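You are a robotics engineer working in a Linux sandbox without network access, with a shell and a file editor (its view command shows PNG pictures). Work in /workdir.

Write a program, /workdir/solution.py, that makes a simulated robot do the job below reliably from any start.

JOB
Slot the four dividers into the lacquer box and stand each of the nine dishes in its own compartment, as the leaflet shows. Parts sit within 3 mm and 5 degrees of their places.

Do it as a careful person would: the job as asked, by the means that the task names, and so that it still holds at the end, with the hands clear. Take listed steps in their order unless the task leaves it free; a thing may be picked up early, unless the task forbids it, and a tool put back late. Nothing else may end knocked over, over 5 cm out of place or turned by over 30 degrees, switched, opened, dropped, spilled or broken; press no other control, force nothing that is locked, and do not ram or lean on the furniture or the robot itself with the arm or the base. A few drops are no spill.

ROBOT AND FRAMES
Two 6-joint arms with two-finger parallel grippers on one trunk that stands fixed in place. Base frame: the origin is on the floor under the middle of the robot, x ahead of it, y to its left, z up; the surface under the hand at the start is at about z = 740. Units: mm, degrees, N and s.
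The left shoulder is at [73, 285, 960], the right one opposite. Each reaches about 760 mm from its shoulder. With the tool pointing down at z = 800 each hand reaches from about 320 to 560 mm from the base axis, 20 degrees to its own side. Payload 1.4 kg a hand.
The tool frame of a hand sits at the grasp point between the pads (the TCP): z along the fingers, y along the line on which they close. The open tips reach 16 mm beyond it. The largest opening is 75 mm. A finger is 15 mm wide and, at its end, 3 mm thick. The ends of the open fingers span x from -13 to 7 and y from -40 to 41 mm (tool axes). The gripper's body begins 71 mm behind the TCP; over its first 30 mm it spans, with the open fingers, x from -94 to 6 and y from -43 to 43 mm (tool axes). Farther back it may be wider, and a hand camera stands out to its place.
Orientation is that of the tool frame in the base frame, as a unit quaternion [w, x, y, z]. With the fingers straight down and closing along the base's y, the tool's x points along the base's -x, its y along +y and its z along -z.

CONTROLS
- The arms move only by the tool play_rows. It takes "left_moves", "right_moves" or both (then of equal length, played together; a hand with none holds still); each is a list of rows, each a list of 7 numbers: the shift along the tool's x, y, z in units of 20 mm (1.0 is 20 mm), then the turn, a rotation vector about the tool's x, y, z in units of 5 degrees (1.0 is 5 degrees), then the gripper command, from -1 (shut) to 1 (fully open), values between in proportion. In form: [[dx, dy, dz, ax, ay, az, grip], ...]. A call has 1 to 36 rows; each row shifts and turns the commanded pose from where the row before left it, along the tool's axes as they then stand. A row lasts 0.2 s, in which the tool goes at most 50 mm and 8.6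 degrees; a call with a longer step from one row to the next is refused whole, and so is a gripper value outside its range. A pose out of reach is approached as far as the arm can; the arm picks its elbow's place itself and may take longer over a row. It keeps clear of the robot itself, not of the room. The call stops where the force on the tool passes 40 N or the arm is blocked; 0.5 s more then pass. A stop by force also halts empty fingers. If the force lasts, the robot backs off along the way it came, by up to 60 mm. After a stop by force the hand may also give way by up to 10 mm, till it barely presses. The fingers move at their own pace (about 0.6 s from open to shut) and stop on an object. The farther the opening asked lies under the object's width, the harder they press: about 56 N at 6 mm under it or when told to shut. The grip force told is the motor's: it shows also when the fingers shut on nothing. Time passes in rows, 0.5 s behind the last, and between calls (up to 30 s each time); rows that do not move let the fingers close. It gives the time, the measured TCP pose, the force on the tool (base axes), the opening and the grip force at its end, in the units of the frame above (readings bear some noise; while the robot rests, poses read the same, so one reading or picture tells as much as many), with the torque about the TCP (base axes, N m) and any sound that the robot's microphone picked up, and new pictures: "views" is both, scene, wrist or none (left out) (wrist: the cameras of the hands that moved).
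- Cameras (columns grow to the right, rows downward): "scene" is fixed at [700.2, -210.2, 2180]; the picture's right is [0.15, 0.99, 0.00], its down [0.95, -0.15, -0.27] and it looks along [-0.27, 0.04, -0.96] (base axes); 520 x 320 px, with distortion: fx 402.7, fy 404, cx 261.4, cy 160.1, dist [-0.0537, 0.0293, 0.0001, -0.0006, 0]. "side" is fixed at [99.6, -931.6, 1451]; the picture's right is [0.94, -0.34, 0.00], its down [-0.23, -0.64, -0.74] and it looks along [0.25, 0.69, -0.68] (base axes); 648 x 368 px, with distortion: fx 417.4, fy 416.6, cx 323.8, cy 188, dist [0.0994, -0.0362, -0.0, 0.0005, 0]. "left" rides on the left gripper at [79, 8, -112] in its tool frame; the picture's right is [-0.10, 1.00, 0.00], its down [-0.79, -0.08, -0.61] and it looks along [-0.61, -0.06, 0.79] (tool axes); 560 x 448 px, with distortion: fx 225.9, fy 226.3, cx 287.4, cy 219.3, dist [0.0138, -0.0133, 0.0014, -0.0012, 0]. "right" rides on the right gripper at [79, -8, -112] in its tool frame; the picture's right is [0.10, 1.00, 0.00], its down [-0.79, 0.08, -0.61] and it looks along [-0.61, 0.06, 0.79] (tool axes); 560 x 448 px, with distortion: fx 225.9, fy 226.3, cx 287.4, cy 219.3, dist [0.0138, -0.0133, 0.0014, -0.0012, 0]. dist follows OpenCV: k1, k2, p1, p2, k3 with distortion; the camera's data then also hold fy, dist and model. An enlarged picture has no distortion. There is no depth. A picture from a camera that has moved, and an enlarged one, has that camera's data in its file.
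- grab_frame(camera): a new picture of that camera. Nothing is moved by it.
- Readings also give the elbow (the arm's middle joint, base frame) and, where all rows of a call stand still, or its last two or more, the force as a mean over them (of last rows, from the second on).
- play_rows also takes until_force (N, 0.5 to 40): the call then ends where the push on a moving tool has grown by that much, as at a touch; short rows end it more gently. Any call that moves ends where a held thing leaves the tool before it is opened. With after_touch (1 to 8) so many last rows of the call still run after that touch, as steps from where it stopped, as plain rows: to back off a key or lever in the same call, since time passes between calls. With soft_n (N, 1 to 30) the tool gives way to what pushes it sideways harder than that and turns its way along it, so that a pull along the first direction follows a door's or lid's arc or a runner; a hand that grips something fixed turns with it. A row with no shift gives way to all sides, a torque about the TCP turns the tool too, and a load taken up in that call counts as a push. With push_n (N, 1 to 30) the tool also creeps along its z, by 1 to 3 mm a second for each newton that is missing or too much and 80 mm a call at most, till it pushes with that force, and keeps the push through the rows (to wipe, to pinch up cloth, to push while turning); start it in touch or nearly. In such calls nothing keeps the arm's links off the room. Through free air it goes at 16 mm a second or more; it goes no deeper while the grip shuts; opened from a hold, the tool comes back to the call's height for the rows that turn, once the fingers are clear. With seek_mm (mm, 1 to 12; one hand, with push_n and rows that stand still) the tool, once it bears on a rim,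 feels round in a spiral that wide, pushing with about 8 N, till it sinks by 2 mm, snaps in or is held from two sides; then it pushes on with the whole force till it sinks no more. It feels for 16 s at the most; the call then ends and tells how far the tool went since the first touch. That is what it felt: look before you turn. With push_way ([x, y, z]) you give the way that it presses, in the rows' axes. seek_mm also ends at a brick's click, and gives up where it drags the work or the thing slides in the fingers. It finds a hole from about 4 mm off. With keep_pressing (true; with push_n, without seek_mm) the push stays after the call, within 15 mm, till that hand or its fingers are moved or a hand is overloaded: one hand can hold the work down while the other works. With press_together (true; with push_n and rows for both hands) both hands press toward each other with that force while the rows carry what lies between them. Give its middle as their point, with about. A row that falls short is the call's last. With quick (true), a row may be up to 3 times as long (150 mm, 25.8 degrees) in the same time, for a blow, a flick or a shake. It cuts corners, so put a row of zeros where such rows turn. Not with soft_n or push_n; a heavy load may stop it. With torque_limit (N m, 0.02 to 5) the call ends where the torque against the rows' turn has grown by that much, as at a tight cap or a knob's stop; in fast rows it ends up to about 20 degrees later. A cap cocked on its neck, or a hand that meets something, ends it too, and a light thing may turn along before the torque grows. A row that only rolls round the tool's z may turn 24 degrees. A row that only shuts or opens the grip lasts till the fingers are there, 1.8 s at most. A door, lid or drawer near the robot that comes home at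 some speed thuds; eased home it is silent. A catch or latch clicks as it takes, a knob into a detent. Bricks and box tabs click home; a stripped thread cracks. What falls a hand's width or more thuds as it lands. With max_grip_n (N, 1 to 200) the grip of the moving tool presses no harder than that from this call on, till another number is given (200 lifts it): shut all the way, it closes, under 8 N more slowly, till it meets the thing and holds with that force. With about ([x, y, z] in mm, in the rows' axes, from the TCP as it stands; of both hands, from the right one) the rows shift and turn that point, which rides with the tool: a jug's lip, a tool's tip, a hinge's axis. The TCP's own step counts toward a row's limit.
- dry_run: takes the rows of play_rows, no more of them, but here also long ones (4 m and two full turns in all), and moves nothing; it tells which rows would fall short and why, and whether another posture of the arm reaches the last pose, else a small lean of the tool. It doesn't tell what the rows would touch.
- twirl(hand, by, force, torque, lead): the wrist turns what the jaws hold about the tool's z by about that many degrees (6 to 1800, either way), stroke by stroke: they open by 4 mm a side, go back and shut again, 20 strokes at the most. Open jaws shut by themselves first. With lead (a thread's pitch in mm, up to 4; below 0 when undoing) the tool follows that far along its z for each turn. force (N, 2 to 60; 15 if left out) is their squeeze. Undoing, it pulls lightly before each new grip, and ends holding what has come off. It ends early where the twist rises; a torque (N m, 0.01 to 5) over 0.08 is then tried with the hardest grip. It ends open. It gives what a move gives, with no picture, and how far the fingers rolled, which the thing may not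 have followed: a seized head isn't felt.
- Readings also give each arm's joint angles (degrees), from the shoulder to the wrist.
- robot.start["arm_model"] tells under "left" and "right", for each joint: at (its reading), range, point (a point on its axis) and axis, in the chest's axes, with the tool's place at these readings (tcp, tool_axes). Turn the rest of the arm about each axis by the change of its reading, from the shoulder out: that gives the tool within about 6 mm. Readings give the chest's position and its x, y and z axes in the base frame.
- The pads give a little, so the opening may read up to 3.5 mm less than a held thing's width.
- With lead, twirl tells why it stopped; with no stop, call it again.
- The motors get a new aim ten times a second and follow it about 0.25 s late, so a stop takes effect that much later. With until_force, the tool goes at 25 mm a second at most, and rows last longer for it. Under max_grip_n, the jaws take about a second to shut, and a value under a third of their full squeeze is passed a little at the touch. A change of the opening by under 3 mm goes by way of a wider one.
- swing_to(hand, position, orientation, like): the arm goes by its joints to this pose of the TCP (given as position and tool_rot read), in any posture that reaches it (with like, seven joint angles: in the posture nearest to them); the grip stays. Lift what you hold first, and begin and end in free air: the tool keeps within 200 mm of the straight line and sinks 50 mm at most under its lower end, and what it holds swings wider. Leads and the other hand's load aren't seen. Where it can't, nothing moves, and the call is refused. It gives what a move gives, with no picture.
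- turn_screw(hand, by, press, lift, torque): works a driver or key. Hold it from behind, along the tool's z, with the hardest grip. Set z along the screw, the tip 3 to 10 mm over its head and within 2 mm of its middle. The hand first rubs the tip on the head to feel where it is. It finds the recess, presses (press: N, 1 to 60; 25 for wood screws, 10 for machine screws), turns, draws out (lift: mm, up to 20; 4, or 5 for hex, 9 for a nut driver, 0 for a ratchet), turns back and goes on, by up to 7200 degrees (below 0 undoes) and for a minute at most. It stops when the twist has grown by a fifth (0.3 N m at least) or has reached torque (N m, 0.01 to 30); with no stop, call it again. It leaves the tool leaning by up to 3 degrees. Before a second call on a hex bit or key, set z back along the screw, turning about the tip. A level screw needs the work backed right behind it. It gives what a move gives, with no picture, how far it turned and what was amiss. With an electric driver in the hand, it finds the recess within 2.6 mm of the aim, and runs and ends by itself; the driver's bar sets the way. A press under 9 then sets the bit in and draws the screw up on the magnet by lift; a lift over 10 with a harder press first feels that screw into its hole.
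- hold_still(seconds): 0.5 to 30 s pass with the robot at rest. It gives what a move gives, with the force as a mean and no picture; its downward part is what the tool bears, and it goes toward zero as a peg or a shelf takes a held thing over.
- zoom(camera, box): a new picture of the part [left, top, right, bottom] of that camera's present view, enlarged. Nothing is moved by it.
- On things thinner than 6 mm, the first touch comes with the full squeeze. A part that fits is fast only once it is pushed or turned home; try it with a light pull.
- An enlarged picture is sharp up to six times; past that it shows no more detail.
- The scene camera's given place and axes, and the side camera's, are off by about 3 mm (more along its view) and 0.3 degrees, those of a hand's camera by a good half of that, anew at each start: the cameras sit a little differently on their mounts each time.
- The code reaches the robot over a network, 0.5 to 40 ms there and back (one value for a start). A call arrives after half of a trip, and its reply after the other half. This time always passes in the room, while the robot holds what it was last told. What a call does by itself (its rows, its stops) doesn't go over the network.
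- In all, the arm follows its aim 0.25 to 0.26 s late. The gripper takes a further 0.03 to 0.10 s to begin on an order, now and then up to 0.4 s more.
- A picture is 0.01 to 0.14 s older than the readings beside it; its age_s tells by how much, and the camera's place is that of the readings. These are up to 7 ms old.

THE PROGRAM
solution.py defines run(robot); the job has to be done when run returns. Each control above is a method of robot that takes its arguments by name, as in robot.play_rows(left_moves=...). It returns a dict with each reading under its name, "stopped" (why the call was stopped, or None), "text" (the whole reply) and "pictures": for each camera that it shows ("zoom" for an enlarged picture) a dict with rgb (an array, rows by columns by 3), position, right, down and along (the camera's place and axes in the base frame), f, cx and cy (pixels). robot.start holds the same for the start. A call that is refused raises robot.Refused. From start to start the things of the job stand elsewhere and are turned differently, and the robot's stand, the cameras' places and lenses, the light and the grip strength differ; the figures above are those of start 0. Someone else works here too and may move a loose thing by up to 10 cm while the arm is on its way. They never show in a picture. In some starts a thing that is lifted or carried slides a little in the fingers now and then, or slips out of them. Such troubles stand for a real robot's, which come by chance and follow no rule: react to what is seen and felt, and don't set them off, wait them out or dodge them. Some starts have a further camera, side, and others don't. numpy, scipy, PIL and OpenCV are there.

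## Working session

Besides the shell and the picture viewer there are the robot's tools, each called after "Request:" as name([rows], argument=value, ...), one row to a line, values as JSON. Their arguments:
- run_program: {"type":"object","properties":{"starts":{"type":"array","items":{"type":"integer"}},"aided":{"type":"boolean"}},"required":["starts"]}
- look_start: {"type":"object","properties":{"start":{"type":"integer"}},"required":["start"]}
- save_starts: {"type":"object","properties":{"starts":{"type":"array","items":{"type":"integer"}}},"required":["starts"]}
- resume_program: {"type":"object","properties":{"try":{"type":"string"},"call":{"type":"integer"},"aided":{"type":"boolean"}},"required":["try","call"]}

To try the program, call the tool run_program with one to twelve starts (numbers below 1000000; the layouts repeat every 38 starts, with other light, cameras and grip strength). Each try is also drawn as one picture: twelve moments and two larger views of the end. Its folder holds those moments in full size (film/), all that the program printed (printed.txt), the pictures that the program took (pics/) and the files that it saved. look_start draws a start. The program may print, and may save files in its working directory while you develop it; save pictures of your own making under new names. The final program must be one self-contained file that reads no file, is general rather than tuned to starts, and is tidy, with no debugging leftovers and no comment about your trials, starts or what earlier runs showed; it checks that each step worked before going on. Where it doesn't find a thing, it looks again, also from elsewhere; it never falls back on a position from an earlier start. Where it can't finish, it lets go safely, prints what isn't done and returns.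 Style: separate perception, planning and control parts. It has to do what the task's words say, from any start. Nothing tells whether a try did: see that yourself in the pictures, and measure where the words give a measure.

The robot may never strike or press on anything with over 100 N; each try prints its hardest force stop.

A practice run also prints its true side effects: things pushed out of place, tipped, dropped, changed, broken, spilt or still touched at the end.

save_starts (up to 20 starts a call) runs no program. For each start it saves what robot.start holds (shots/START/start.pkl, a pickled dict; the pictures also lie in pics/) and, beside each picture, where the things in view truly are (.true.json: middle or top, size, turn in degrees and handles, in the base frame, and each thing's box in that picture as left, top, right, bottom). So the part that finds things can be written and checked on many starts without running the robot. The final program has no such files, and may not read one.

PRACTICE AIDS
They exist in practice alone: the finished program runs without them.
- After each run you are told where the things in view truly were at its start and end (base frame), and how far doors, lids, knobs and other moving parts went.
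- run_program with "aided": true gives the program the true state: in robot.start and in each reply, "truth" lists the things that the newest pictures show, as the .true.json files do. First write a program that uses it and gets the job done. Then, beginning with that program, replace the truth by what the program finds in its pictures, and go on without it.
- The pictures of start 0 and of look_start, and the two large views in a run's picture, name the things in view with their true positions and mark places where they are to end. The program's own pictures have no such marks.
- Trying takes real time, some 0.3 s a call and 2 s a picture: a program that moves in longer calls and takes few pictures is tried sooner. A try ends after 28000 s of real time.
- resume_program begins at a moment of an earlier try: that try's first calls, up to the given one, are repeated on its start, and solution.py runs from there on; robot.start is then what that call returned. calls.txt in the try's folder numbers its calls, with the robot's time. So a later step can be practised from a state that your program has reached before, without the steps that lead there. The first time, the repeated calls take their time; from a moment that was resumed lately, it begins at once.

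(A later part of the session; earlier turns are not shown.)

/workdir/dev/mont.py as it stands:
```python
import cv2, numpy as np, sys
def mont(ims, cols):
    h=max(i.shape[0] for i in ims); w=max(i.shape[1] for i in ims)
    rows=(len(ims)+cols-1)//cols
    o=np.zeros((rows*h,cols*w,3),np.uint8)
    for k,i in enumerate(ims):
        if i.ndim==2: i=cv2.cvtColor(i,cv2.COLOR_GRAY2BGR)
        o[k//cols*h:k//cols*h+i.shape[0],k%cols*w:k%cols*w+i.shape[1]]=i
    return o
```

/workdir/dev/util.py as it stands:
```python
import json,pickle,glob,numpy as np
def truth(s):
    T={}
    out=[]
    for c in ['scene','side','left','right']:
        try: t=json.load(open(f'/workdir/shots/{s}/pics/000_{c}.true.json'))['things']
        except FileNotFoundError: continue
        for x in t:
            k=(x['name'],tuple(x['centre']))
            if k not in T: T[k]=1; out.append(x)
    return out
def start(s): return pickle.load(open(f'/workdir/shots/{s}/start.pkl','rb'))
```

```bash
cd /workdir; cat > dev/base0.py <<'E'
import numpy as np, cv2, pickle
from scipy.spatial.transform import Rotation as Rot
np.set_printoptions(precision=2,suppress=True,linewidth=170)
def rot(v): return Rot.from_rotvec(np.radians(np.asarray(v,float))).as_matrix()
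def rotvec(R): return np.degrees(Rot.from_matrix(R).as_rotvec())
def pose(R=None,p=(0,0,0)):
    T=np.eye(4)
    if R is not None: T[:3,:3]=R
    T[:3,3]=p; return T
inv=np.linalg.inv
DOWN=np.diag([-1.,1,-1])
def read_pose(r,s):
    q=r[s+'_tool_rot']; return pose(Rot.from_quat(list(q[1:])+[q[0]]).as_matrix(),r[s+'_position'])
def hand_pose(side,p,yaw=0,lean=0):
    az=np.arctan2(p[1]-(300 if side=='left' else -300),p[0]-60)
    return pose(rot(np.array([np.sin(az),-np.cos(az),0])*lean)@rot([0,0,yaw])@DOWN,p)
class Arm:
    def __init__(s,robot,side):
        s.robot=robot;s.side=side;s.r=robot.start;s.cmd=read_pose(s.r,side);s.grip=1
    @property
    def T(s): return read_pose(s.r,s.side)
    def go(s,*Ts,step=25,turn=6,hold=0,**kw):
        rows=[]
        for T in Ts:
            d=T[:3,3]-s.cmd[:3,3]; w=rotvec(s.cmd[:3,:3].T@T[:3,:3])
            n=int(max(1,np.ceil(np.linalg.norm(d)/step),np.ceil(np.linalg.norm(w)/turn)))
            R=s.cmd[:3,:3]
            for i in range(n):
                rows.append([*map(float,R.T@d/n/20),*map(float,w/n/5),s.grip]); R=R@rot(w/n)
            s.cmd=T.copy()
        rows+=[[0]*6+[s.grip]]*hold
        while rows:
            k=dict(kw)
            if len(rows)>36: k.pop('views',None)
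            s.r=s.robot.play_rows(**{s.side+'_moves':rows[:36]},**k); rows=rows[36:]
            bad=[l for l in s.r['text'].split('\n') if 'reach' in l or 'short' in l]
            if s.r['stopped'] or bad:
                print('STOP',s.r['stopped'],bad); s.cmd=s.T; break
        return s.r
E
cat dev/base0.py - > solution.py <<'E'
def run(robot):
    L=Arm(robot,'left');R=Arm(robot,'right');log=[]
    b=[t for t in robot.start['truth'] if t['name']=='lacquer box'][0]; c=np.array(b['centre'][:2]+[740])
    def snap(A,tag):
        r=A.r; log.append(dict(tag=tag,side=A.side,cmd=A.cmd.copy(),r=r))
        print(tag,A.side,A.T[:3,3]-A.cmd[:3,3],rotvec(A.T[:3,:3]@A.cmd[:3,:3].T),r[A.side+'_joint angles'],r[A.side+'_wrist_force'])
    def zoom(cam,P,half,tag,pic):
        v=np.array(P)-pic['position'];u=pic['cx']+pic['f']*(v@pic['right'])/(v@pic['along']);w=pic['cy']+pic['f']*(v@pic['down'])/(v@pic['along'])
        try:
            r=robot.zoom(camera=cam,box=[u-half,w-half*.7,u+half,w+half*.7]); log.append(dict(tag=tag,side=cam,r=r))
        except robot.Refused as e: print('refused',e)
    R.go(hand_pose('right',[250,-520,950],-45))
    L.go(hand_pose('left',[250,520,950],45),views='scene'); snap(L,'scene'); sp=L.r['pictures']['scene']
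    print(list(L.r['pictures']))
    zoom('scene',c+[0,0,20],75,'sbox',sp)
    for dx in (-60,60):
        for dy in (-60,60): zoom('scene',c+[dx,dy,20],44,'sq',sp)
    for A,sg in ((L,1),(R,-1)):
        for (x,y,z,yaw,lean) in [(0,0,200,0,0),(0,0,200,-45,0),(0,0,200,-90,0),(-40,0,100,-90,0),(40,0,100,-90,0),(0,40,100,0,0),(0,-40,100,0,0),(0,0,100,-45,30),(80,-80,100,-45,45),(-80,80,120,-45,0),(-80,-80,120,-45,0),(80,80,120,-45,0),(0,0,130,45,0),(0,0,200,0,0)]:
            A.go(hand_pose(A.side,c+[x,sg*y,z],sg*yaw,lean),hold=2,views='wrist'); snap(A,f'p{x},{y},{z},{yaw},{lean}')
            if A is L and (x,y,z,yaw) in[(0,40,100,0),(40,0,100,-90)]:
                Rb=rot([0,0,(b['yaw']+45)%90-45])
                for P in ([(-118,40,25),(-118,-40,25),(-40,118,25),(118,40,20),(-118,118,25)] if yaw==0 else [(40,118,25),(118,40,25),(40,-118,20)]):
                    zoom('left',c+Rb@P,50,'z',A.r['pictures']['left'])
        if A is L:
            t=[t for t in robot.start['truth'] if t['name']=='divider tray'][0]; ct=np.array(t['centre'][:2]+[740])
            for (x,y,z,yaw,lean) in [(0,0,200,0,0),(-30,-75,90,0,0),(0,-120,110,-80,0)]:
                A.go(hand_pose(A.side,ct+[x,y,z],yaw,lean),hold=2,views='wrist'); snap(A,'tray')
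            A.go(pose(rot([-45,0,0])@rot([0,0,-90])@DOWN,ct+[0,-20,110]),hold=2,views='wrist'); snap(A,'tray')
        A.go(hand_pose(A.side,[300,sg*300,950],0),hand_pose(A.side,[250,sg*520,950],sg*45))
    pickle.dump(log,open('log.pkl','wb'))
E
```

```text
(no output)
```

Request:
run_program(starts=[3], aided=true)

```text
start 3: the program ran to its end; ended at 102 s after 49 calls; force stops 0; side effects: none; picture: runs/006_start3/film.png
truly, at the start (base frame, mm): lacquer box middle [415.0, 1.0, 755.0], turned -87.0 degrees; plain divider middle [465.0, 310.0, 755.0], turned 0.0 degrees; black divider middle [465.0, 360.0, 755.0], turned 0.0 degrees; plain divider middle [465.0, 210.0, 755.0], turned 0.0 degrees; black divider middle [465.0, 260.0, 755.0], turned 0.0 degrees; black bean dish middle [563.0, -436.0, 760.0], turned 100.0 degrees; egg roll dish middle [732.0, -266.0, 760.0], turned -129.0 degrees; kelp roll dish middle [348.0, -274.0, 764.0], turned -16.0 degrees; fish cake dish middle [553.0, -290.0, 764.0], turned -40.0 degrees; prawn dish middle [348.0, -192.0, 764.0], turned 58.0 degrees; chestnut dish middle [476.0, -448.0, 760.0], turned 53.0 degrees; lotus root dish middle [463.0, -248.0, 764.0], turned -166.0 degrees; salmon roe dish middle [595.0, -40.0, 760.0], turned 117.0 degrees; carrot dish middle [363.0, -480.0, 760.0], turned 106.0 degrees; serving tray middle [448.0, -274.0, 746.0], turned -90.0 degrees; divider tray middle [465.0, 285.0, 746.0], turned -90.0 degrees
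truly, at the end (base frame, mm): lacquer box middle [415.0, 1.0, 755.0], turned -87.0 degrees; plain divider middle [465.0, 310.0, 755.0], turned 0.0 degrees; black divider middle [465.0, 360.0, 755.0], turned 0.0 degrees; plain divider middle [465.0, 210.0, 755.0], turned 0.0 degrees; black divider middle [465.0, 260.0, 755.0], turned 0.0 degrees; black bean dish middle [563.0, -436.0, 760.0], turned 100.0 degrees; egg roll dish middle [732.0, -266.0, 760.0], turned -129.0 degrees; kelp roll dish middle [348.0, -274.0, 764.0], turned -16.0 degrees; fish cake dish middle [553.0, -290.0, 764.0], turned -40.0 degrees; prawn dish middle [348.0, -192.0, 764.0], turned 58.0 degrees; chestnut dish middle [476.0, -448.0, 760.0], turned 53.0 degrees; lotus root dish middle [463.0, -248.0, 764.0], turned -166.0 degrees; salmon roe dish middle [595.0, -40.0, 760.0], turned 117.0 degrees; carrot dish middle [363.0, -480.0, 760.0], turned 106.0 degrees; serving tray middle [448.0, -274.0, 746.0], turned -90.0 degrees; divider tray middle [465.0, 285.0, 746.0], turned -90.0 degrees
eft [ 1.4 -3.4 -0.2] [ 0.9   0.24 -0.89] [-6.4, 38.9, 0.0, 86.4, 62.0, 46.3, -100.1] [-2.9, -1.8, -0.4]
STOP None ['right hand out of reach, approached as far as the arm can: row 21 (row 21: joint 4 at its end (1 is at the shoulder); short by 9.0 mm and 1.0 degrees)']
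p0,0,200,0,0 right [0. 0. 0.] [0. 0. 0.] [34.1, 49.7, 0.0, 42.2, 87.2, 89.8, 36.6] [-6.1, -5.0, -1.9]
STOP None ['right hand out of reach, approached as far as the arm can: row 1 (row 1: joint 4 at its end (1 is at the shoulder); short by 4.0 mm and 3.0 degrees)']
p0,0,200,-45,0 right [0. 0. 0.] [0. 0. 0.] [34.5, 50.3, 0.0, 41.4, 87.4, 89.8, 34.6] [-3.2, -3.5, -2.1]
STOP None ['right hand out of reach, approached as far as the arm can: row 2 (row 2: joint 4 at its end (1 is at the shoulder); short by 3.0 mm and 6.0 degrees)']
p0,0,200,-90,0 right [0. 0. 0.] [0. 0. 0.] [35.3, 51.0, 0.0, 40.2, 87.7, 89.7, 30.1] [-3.5, -3.8, -1.8]
p-40,0,100,-90,0 right [-1.9 -3.  -7.8] [-0.89  1.22  0.16] [47.5, 50.5, 0.0, 66.0, 64.9, 89.8, -42.6] [3.3, 2.9, -0.5]
p40,0,100,-90,0 right [-4.7  0.3 -0.7] [0.   0.16 0.65] [41.5, 73.4, 0.0, 20.3, 86.4, 89.8, -49.2] [-3.6, -3.1, 0.0]
p0,40,100,0,0 right [-3.5 -0.8 -7.9] [-0.8   1.26  1.83] [33.5, 53.6, 0.0, 60.6, 67.4, 90.1, 31.7] [3.1, 3.2, 0.0]
p0,-40,100,0,0 right [ 0.4 -3.4  0. ] [ 0.34 -0.34  0.92] [40.2, 74.6, 0.0, 17.6, 87.4, 90.0, 39.4] [-1.1, -1.1, 0.1]
p0,0,100,-45,30 right [-1.6  0.4 -8.2] [-1.11  0.71  0.57] [41.0, 33.1, 0.0, 98.5, 19.6, 90.4, -4.7] [1.7, 2.6, -0.8]
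p80,-80,100,-45,45 right [-3.7 -4.9  0. ] [-0.63  0.13  0.49] [41.4, 44.8, 0.0, 83.5, 7.2, 90.1, -4.3] [-3.5, -3.6, 0.3]
p-80,80,120,-45,0 right [ 0.   1.3 -6.5] [0.12 0.3  0.54] [39.6, 32.6, 0.0, 91.8, 55.8, 89.7, -6.0] [2.0, 2.4, 0.2]
p-80,-80,120,-45,0 right [-3.1 -1.7 -1.1] [0.47 0.07 0.9 ] [53.5, 64.4, 0.0, 33.5, 81.8, 89.7, 7.6] [-3.2, -5.7, -1.1]
STOP None ['right hand out of reach, approached as far as the arm can: row 9 (row 9: joint 4 at its end (1 is at the shoulder); short by 22.0 mm and 0.0 degrees)']
p80,80,120,-45,0 right [0. 0. 0.] [0. 0. 0.] [33.6, 70.8, 0.0, 20.5, 87.3, 89.8, -12.0] [-2.6, -1.3, -0.1]
p0,0,130,45,0 right [-1.5 -8.7 -8.9] [-1.64  2.04  0.44] [34.3, 51.0, 0.0, 58.5, 73.1, 90.2, 78.9] [3.3, 1.4, 0.3]
STOP None ['right hand out of reach, approached as far as the arm can: row 5 (row 5: joint 4 at its end (1 is at the shoulder); short by 5.0 mm and 3.0 degrees)']
p0,0,200,0,0 right [0. 0. 0.] [0. 0. 0.] [35.4, 56.2, 0.0, 37.5, 86.8, 90.2, 55.4] [-5.2, -3.6, -0.9]
```

```bash
cd /workdir; ls runs/006_start3 runs/006_start3/pics | grep -v json | tr '\n' ' '; python3 -c "
import sys,glob,pickle; sys.path.insert(0,'dev')
from mont import *
log=pickle.load(open('runs/006_start3/log.pkl','rb'))
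z=[l['r']['pictures']['zoom']['rgb'][...,::-1] for l in log if l['tag']=='z']
print(len(z))
cv2.imwrite('dev/a.png',mont(z,3))
z=[l['r']['pictures']['left']['rgb'][...,::-1] for l in log if l['tag']in('tray','p40,0,100,-90,0','p0,40,100,0,0')]
cv2.imwrite('dev/b.png',mont(z,3))
"; head -5 runs/006_start3/printed.txt; grep refused runs/006_start3/printed.txt
```

```text
runs/006_start3: calls.txt film film.png log.pkl pics printed.txt solution.py  runs/006_start3/pics: 000_left.png 000_right.png 000_scene.png 000_side.png 002_scene.png 003_zoom.png 004_zoom.png 005_zoom.png 006_zoom.png 007_zoom.png 008_left.png 010_left.png 011_left.png 012_left.png 014_left.png 015_zoom.png 016_zoom.png 017_left.png 019_zoom.png 020_zoom.png 021_left.png 022_left.png 023_left.png 025_left.png 026_left.png 028_left.png 029_left.png 031_left.png 032_left.png 034_left.png 035_left.png 037_left.png 040_right.png 041_right.png 043_right.png 044_right.png 045_right.png 047_right.png 048_right.png 050_right.png 051_right.png 052_right.png 054_right.png 055_right.png 056_right.png 058_right.png 4
scene left [-3.1 -3.5  0.8] [0.12 0.3  0.03] [-48.5, 13.0, 0.0, 96.7, 70.5, 90.3, -3.5] [-1.3, -2.9, -1.2]
['scene']
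STOP None ['left hand out of reach, approached as far as the arm can: row 22 (row 22: joint 4 at its end (1 is at the shoulder); short by 26.0 mm and 2.0 degrees)']
p0,0,200,0,0 left [0. 0. 0.] [0. 0. 0.] [34.8, 50.0, 0.0, 41.2, 87.5, 89.9, 36.9] [-2.2, 1.7, -0.5]
STOP None ['left hand out of reach, approached as far as the arm can: row 1 (row 1: joint 4 at its end (1 is at the shoulder); short by 3.0 mm and 3.0 degrees)']
refused -104.42348197768081 is not a number from 0 to 448
refused -70.49792706543477 is not a number from 0 to 448
refused -37.29810688834607 is not a number from 0 to 448
refused -106.17754522642343 is not a number from 0 to 448Traceback (most recent call last):
  File "<string>", line 8, in <module>
    z=[l['r']['pictures']['left']['rgb'][...,::-1] for l in log if l['tag']in('tray','p40,0,100,-90,0','p0,40,100,0,0')]
       ~~~~~~~~~~~~~~~~~~^^^^^^^^
KeyError: 'left'
```

View /workdir/dev/a.png

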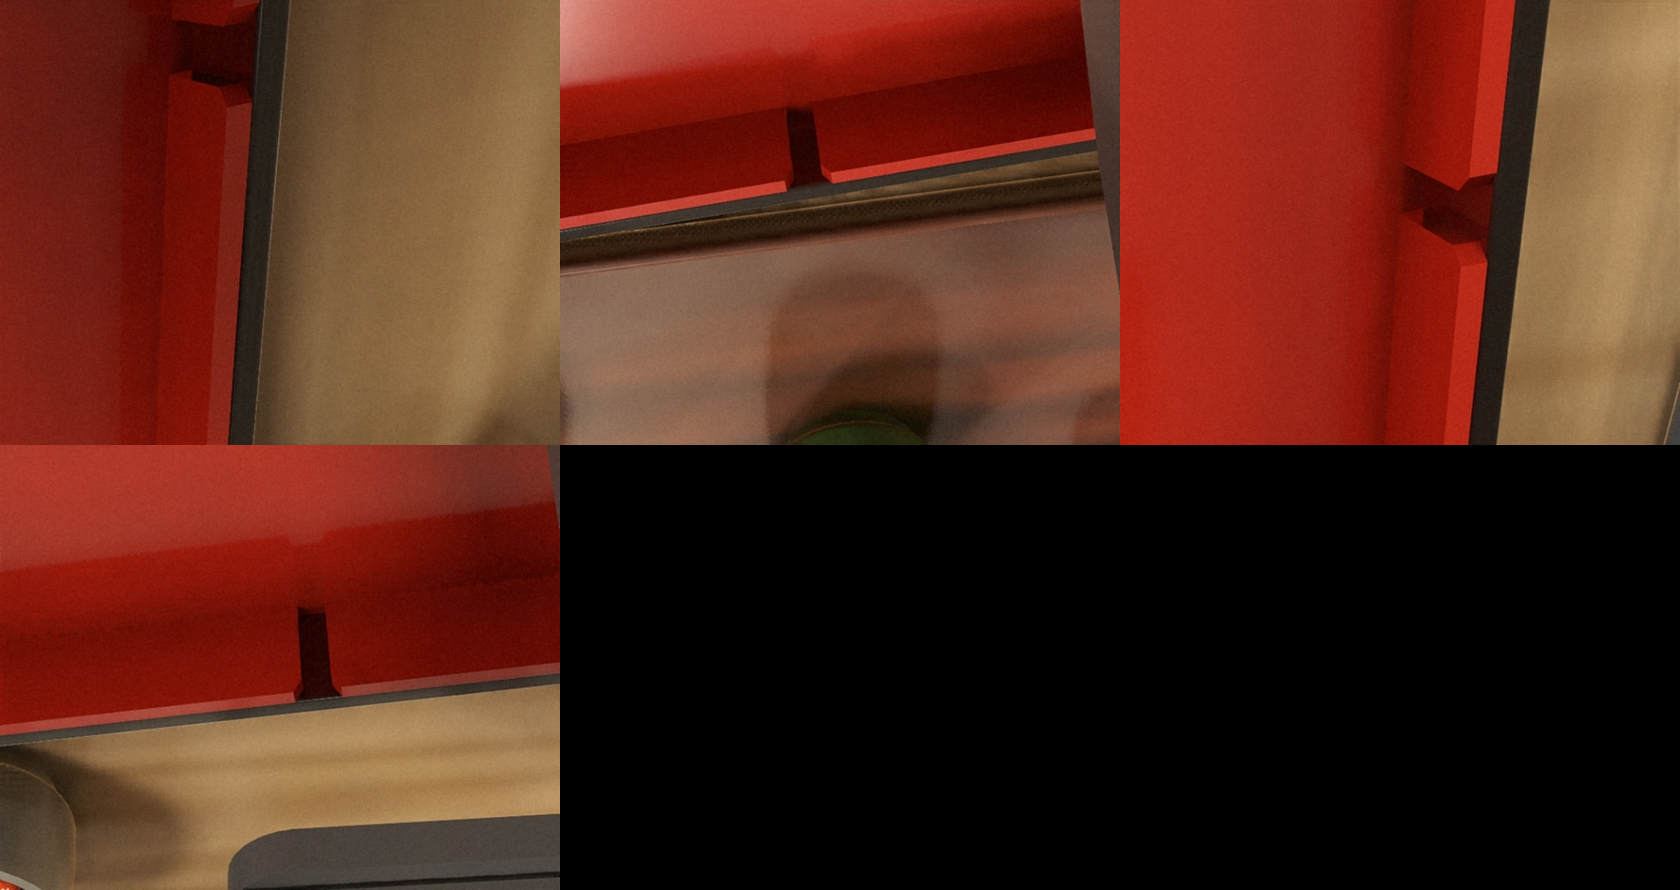

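View /workdir/dev/b.png

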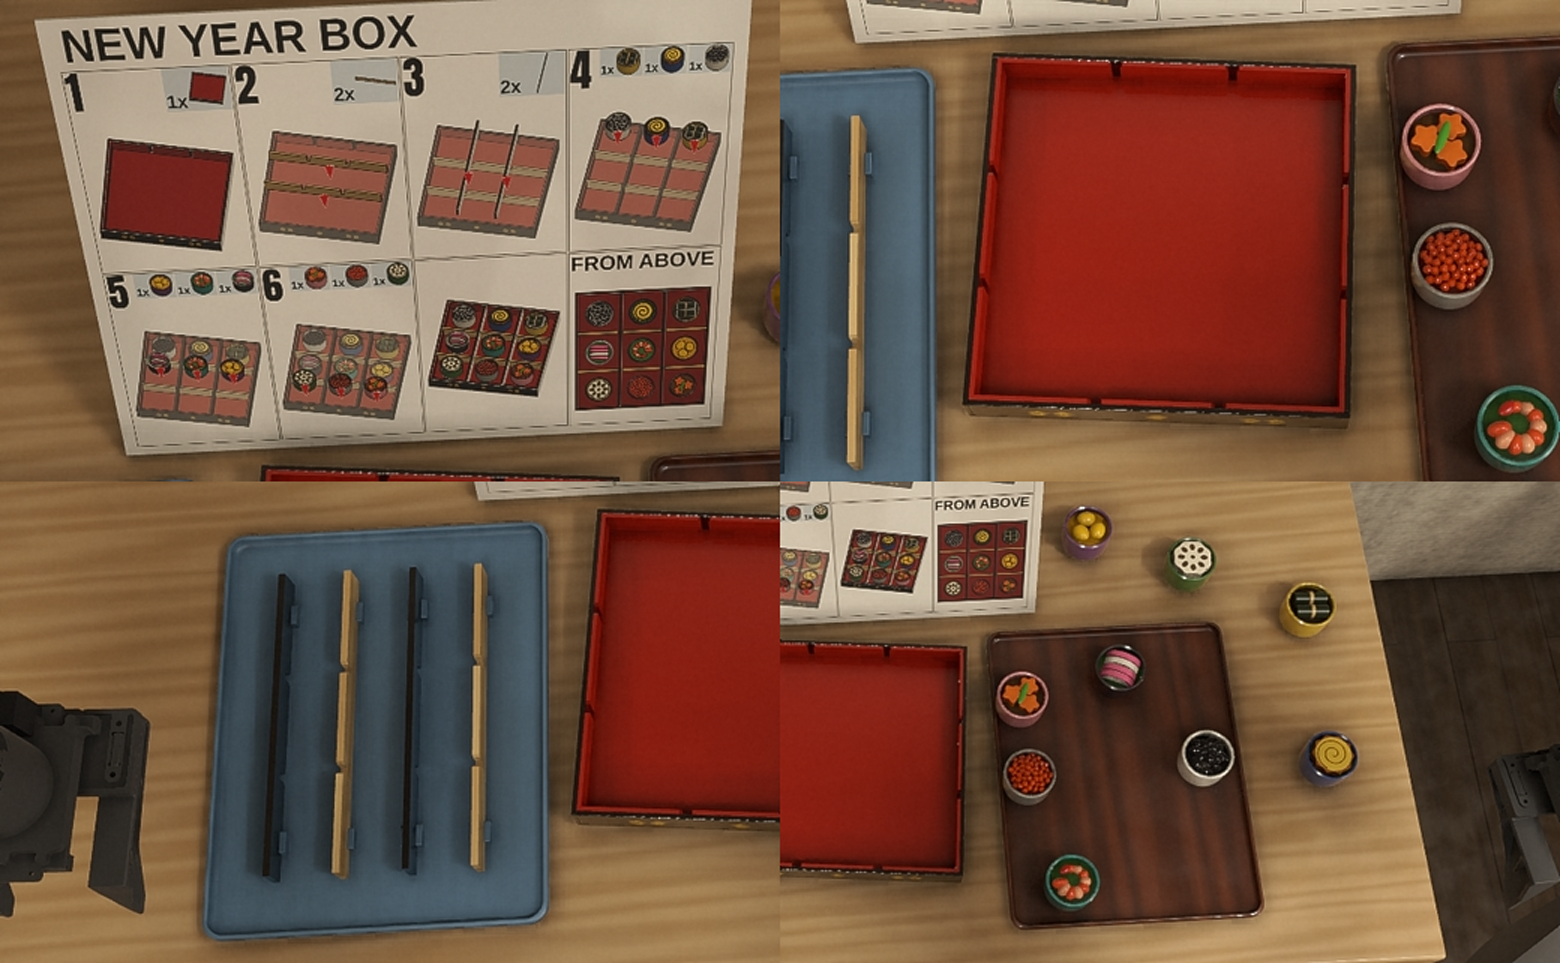

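```bash
cd /workdir; python3 -c "
import sys,glob,pickle; sys.path.insert(0,'dev')
from mont import *
log=pickle.load(open('runs/006_start3/log.pkl','rb'))
z=[l['r']['pictures']['left']['rgb'][...,::-1] for l in log if l['side']=='left' and l['tag']in('tray','p40,0,100,-90,0','p0,40,100,0,0')]
cv2.imwrite('dev/b.png',mont(z,3))
"
```

```text
(no output)
```

View /workdir/dev/b.png

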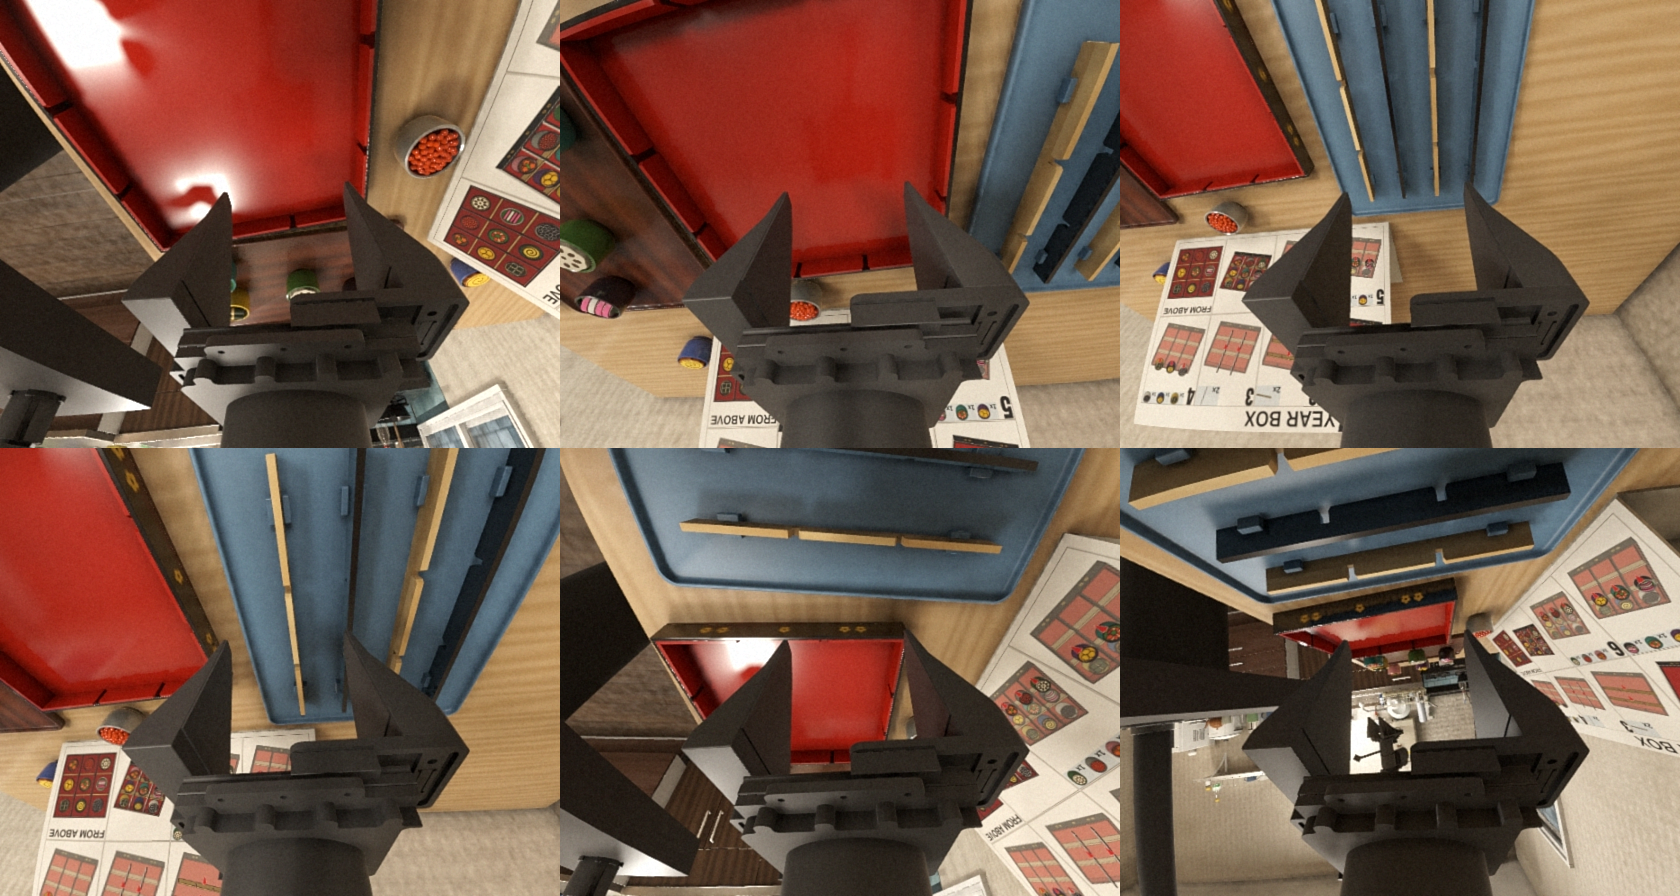

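```bash
cd /workdir; python3 -c "
import sys,glob,pickle; sys.path.insert(0,'dev')
from mont import *
from util import *
from base0 import *
for s in range(0,38,3):
    d=start(s)
    for side in ['left','right']:
        p=d['pictures'][side]; C=pose(np.c_[p['right'],p['down'],p['along']],p['position'])
        M=inv(read_pose(d,side))@C
        print(s,side,M[:3,3],rotvec(M[:3,:3]),p['f'],p['cx'],p['cy'],p['dist'][:2],p['rgb'].shape,d['pictures']['scene']['rgb'].shape,d['chest position'])
ims=[cv2.imread(f'shots/{s}/pics/000_{c}.png') for c in ['left','right'] for s in [1,8,13,21]]
cv2.imwrite('dev/a.png',cv2.resize(mont(ims,4),None,fx=.7,fy=.7,interpolation=cv2.INTER_AREA))
"
```

```text
0 left [  78.49    7.39 -112.71] [-28.4  -31.38  91.8 ] 225.9 287.4 219.3 [ 0.01 -0.01] (448, 560, 3) (320, 520, 3) [0.2, 0.2, 959.9]
0 right [  78.49   -7.75 -112.12] [-30.55 -27.73  81.2 ] 225.9 287.4 219.3 [ 0.01 -0.01] (448, 560, 3) (320, 520, 3) [0.2, 0.2, 959.9]
3 left [  78.66    7.27 -112.85] [-28.35 -31.38  91.82] 225.9 287.4 219.3 [ 0.01 -0.01] (448, 560, 3) (320, 520, 3) [0.1, 0.0, 960.1]
3 right [  78.57   -8.25 -112.29] [-30.5  -27.68  81.18] 225.9 287.4 219.3 [ 0.01 -0.01] (448, 560, 3) (320, 520, 3) [0.1, 0.0, 960.1]
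6 left [  78.83    6.69 -112.84] [-28.58 -31.21  91.65] 225.9 287.4 219.3 [ 0.01 -0.01] (448, 560, 3) (320, 520, 3) [-0.0, 0.0, 960.0]
6 right [  78.76   -8.38 -112.38] [-30.73 -27.6   81.01] 225.9 287.4 219.3 [ 0.01 -0.01] (448, 560, 3) (320, 520, 3) [-0.0, 0.0, 960.0]
9 left [  78.49    7.74 -112.28] [-28.5  -31.29  91.8 ] 225.9 287.4 219.3 [ 0.01 -0.01] (448, 560, 3) (320, 520, 3) [0.1, -0.1, 960.0]
9 right [  78.24   -7.35 -112.13] [-30.57 -27.55  81.19] 225.9 287.4 219.3 [ 0.01 -0.01] (448, 560, 3) (320, 520, 3) [0.1, -0.1, 960.0]
12 left [  78.34    7.66 -112.63] [-28.44 -31.35  91.69] 225.9 287.4 219.3 [ 0.01 -0.01] (448, 560, 3) (320, 520, 3) [-0.1, 0.2, 959.9]
12 right [  78.65   -7.44 -112.16] [-30.49 -27.67  81.  ] 225.9 287.4 219.3 [ 0.01 -0.01] (448, 560, 3) (320, 520, 3) [-0.1, 0.2, 959.9]
15 left [  78.57    6.98 -112.74] [-28.53 -31.42  91.72] 225.9 287.4 219.3 [ 0.01 -0.01] (448, 560, 3) (320, 520, 3) [0.1, 0.2, 959.9]
15 right [  78.73   -8.06 -112.36] [-30.54 -27.78  81.2 ] 225.9 287.4 219.3 [ 0.01 -0.01] (448, 560, 3) (320, 520, 3) [0.1, 0.2, 959.9]
18 left [  79.47    8.06 -112.74] [-28.55 -31.43  91.66] 225.9 287.4 219.3 [ 0.01 -0.01] (448, 560, 3) (320, 520, 3) [0.1, -0.1, 960.1]
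18 right [  79.33   -7.6  -112.44] [-30.6  -27.78  81.05] 225.9 287.4 219.3 [ 0.01 -0.01] (448, 560, 3) (320, 520, 3) [0.1, -0.1, 960.1]
21 left [  79.28    7.9  -112.94] [-28.48 -31.23  91.78] 225.9 287.4 219.3 [ 0.01 -0.01] (448, 560, 3) (320, 520, 3) [-0.0, 0.1, 960.0]
21 right [  79.53   -7.6  -112.24] [-30.63 -27.58  81.09] 225.9 287.4 219.3 [ 0.01 -0.01] (448, 560, 3) (320, 520, 3) [-0.0, 0.1, 960.0]
24 left [  78.97    6.95 -112.93] [-28.55 -31.37  91.83] 225.9 287.4 219.3 [ 0.01 -0.01] (448, 560, 3) (320, 520, 3) [0.1, 0.2, 960.1]
24 right [  78.76   -8.46 -112.41] [-30.74 -27.82  81.08] 225.9 287.4 219.3 [ 0.01 -0.01] (448, 560, 3) (320, 520, 3) [0.1, 0.2, 960.1]
27 left [  79.76    7.03 -112.76] [-28.59 -31.34  91.68] 225.9 287.4 219.3 [ 0.01 -0.01] (448, 560, 3) (320, 520, 3) [0.1, 0.1, 960.0]
27 right [  79.05   -8.64 -112.35] [-30.58 -27.59  81.12] 225.9 287.4 219.3 [ 0.01 -0.01] (448, 560, 3) (320, 520, 3) [0.1, 0.1, 960.0]
30 left [  79.43    7.66 -112.89] [-28.31 -31.29  91.74] 225.9 287.4 219.3 [ 0.01 -0.01] (448, 560, 3) (320, 520, 3) [-0.1, 0.1, 960.1]
30 right [  79.31   -7.85 -112.42] [-30.4  -27.68  81.07] 225.9 287.4 219.3 [ 0.01 -0.01] (448, 560, 3) (320, 520, 3) [-0.1, 0.1, 960.1]
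33 left [  78.4     7.64 -112.55] [-28.6  -31.38  91.88] 225.9 287.4 219.3 [ 0.01 -0.01] (448, 560, 3) (320, 520, 3) [0.1, 0.1, 960.0]
33 right [  78.56   -7.83 -112.51] [-30.69 -27.76  81.16] 225.9 287.4 219.3 [ 0.01 -0.01] (448, 560, 3) (320, 520, 3) [0.1, 0.1, 960.0]
36 left [  79.05    7.17 -112.77] [-28.58 -31.43  91.73] 225.9 287.4 219.3 [ 0.01 -0.01] (448, 560, 3) (320, 520, 3) [0.0, -0.0, 959.8]
36 right [  79.54   -8.13 -112.18] [-30.64 -27.86  81.09] 225.9 287.4 219.3 [ 0.01 -0.01] (448, 560, 3) (320, 520, 3) [0.0, -0.0, 959.8]
```

View /workdir/dev/a.png

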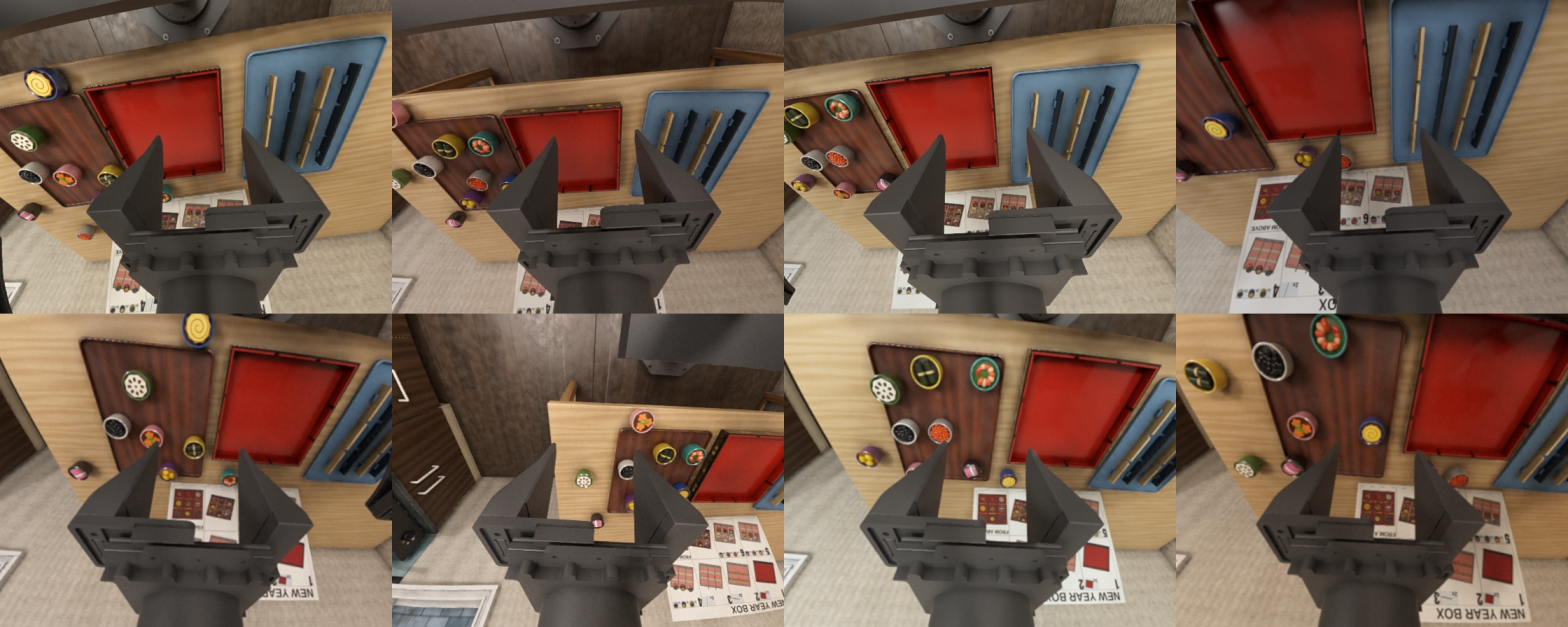

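```bash
cd /workdir; cat > dev/view0.py <<'E'
from base0 import *
class View:
    def __init__(s,p):
        s.rgb=p['rgb']; R=np.c_[p['right'],p['down'],p['along']]; u,_,vt=np.linalg.svd(R)
        s.T=pose(u@vt,p['position']); s.f=np.array([p['f'],p.get('fy',p['f'])]); s.c=np.array([p['cx'],p['cy']]); s.dist=np.asarray(p.get('dist',np.zeros(5)),float)
    def pix(s,Pc):
        z=np.maximum(Pc[...,2],1e-3); x=Pc[...,0]/z;y=Pc[...,1]/z; r2=np.minimum(x*x+y*y,3.2)
        k1,k2,p1,p2,k3=s.dist; g=1+r2*(k1+r2*(k2+r2*k3))
        return np.stack([x*g+2*p1*x*y+p2*(r2+2*x*x),y*g+p1*(r2+2*y*y)+2*p2*x*y],-1)*s.f+s.c
    def project(s,P,T=None):
        T=s.T if T is None else T
        return s.pix((np.asarray(P,float)-T[:3,3])@T[:3,:3])
    def sample(s,P,T=None,img=None):
        uv=s.project(P,T).astype(np.float32)
        return cv2.remap(s.rgb if img is None else img,uv[...,0],uv[...,1],cv2.INTER_LINEAR)
def tf(T,P): return np.asarray(P,float)@T[:3,:3].T+T[:3,3]
E
cat > dev/g1.py <<'E'
import sys; sys.path.insert(0,'dev')
from view0 import *; from mont import *
log=pickle.load(open('runs/006_start3/log.pkl','rb'))
B=pose(rot([0,0,3]),[415,1,740])
ims=[]
for l,(cx,cy) in zip([l for l in log if l['tag']=='sq'],[(-70,-70),(-70,70),(70,-70),(70,70)]):
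    v=View(l['r']['pictures']['zoom']); print(v.f)
    g=np.arange(-60,60,0.2); X,Y=np.meshgrid(g+cx,g+cy,indexing='ij')
    ims.append(v.sample(tf(B,np.stack([X,Y,X*0+30],-1)))[...,::-1])
cv2.imwrite('dev/a.png',mont(ims,2))
E
python3 dev/g1.py
```

```text
[1646.7 1646.7]
[1642.3 1642.3]
[1646.7 1646.7]
[1642.3 1642.3]
```

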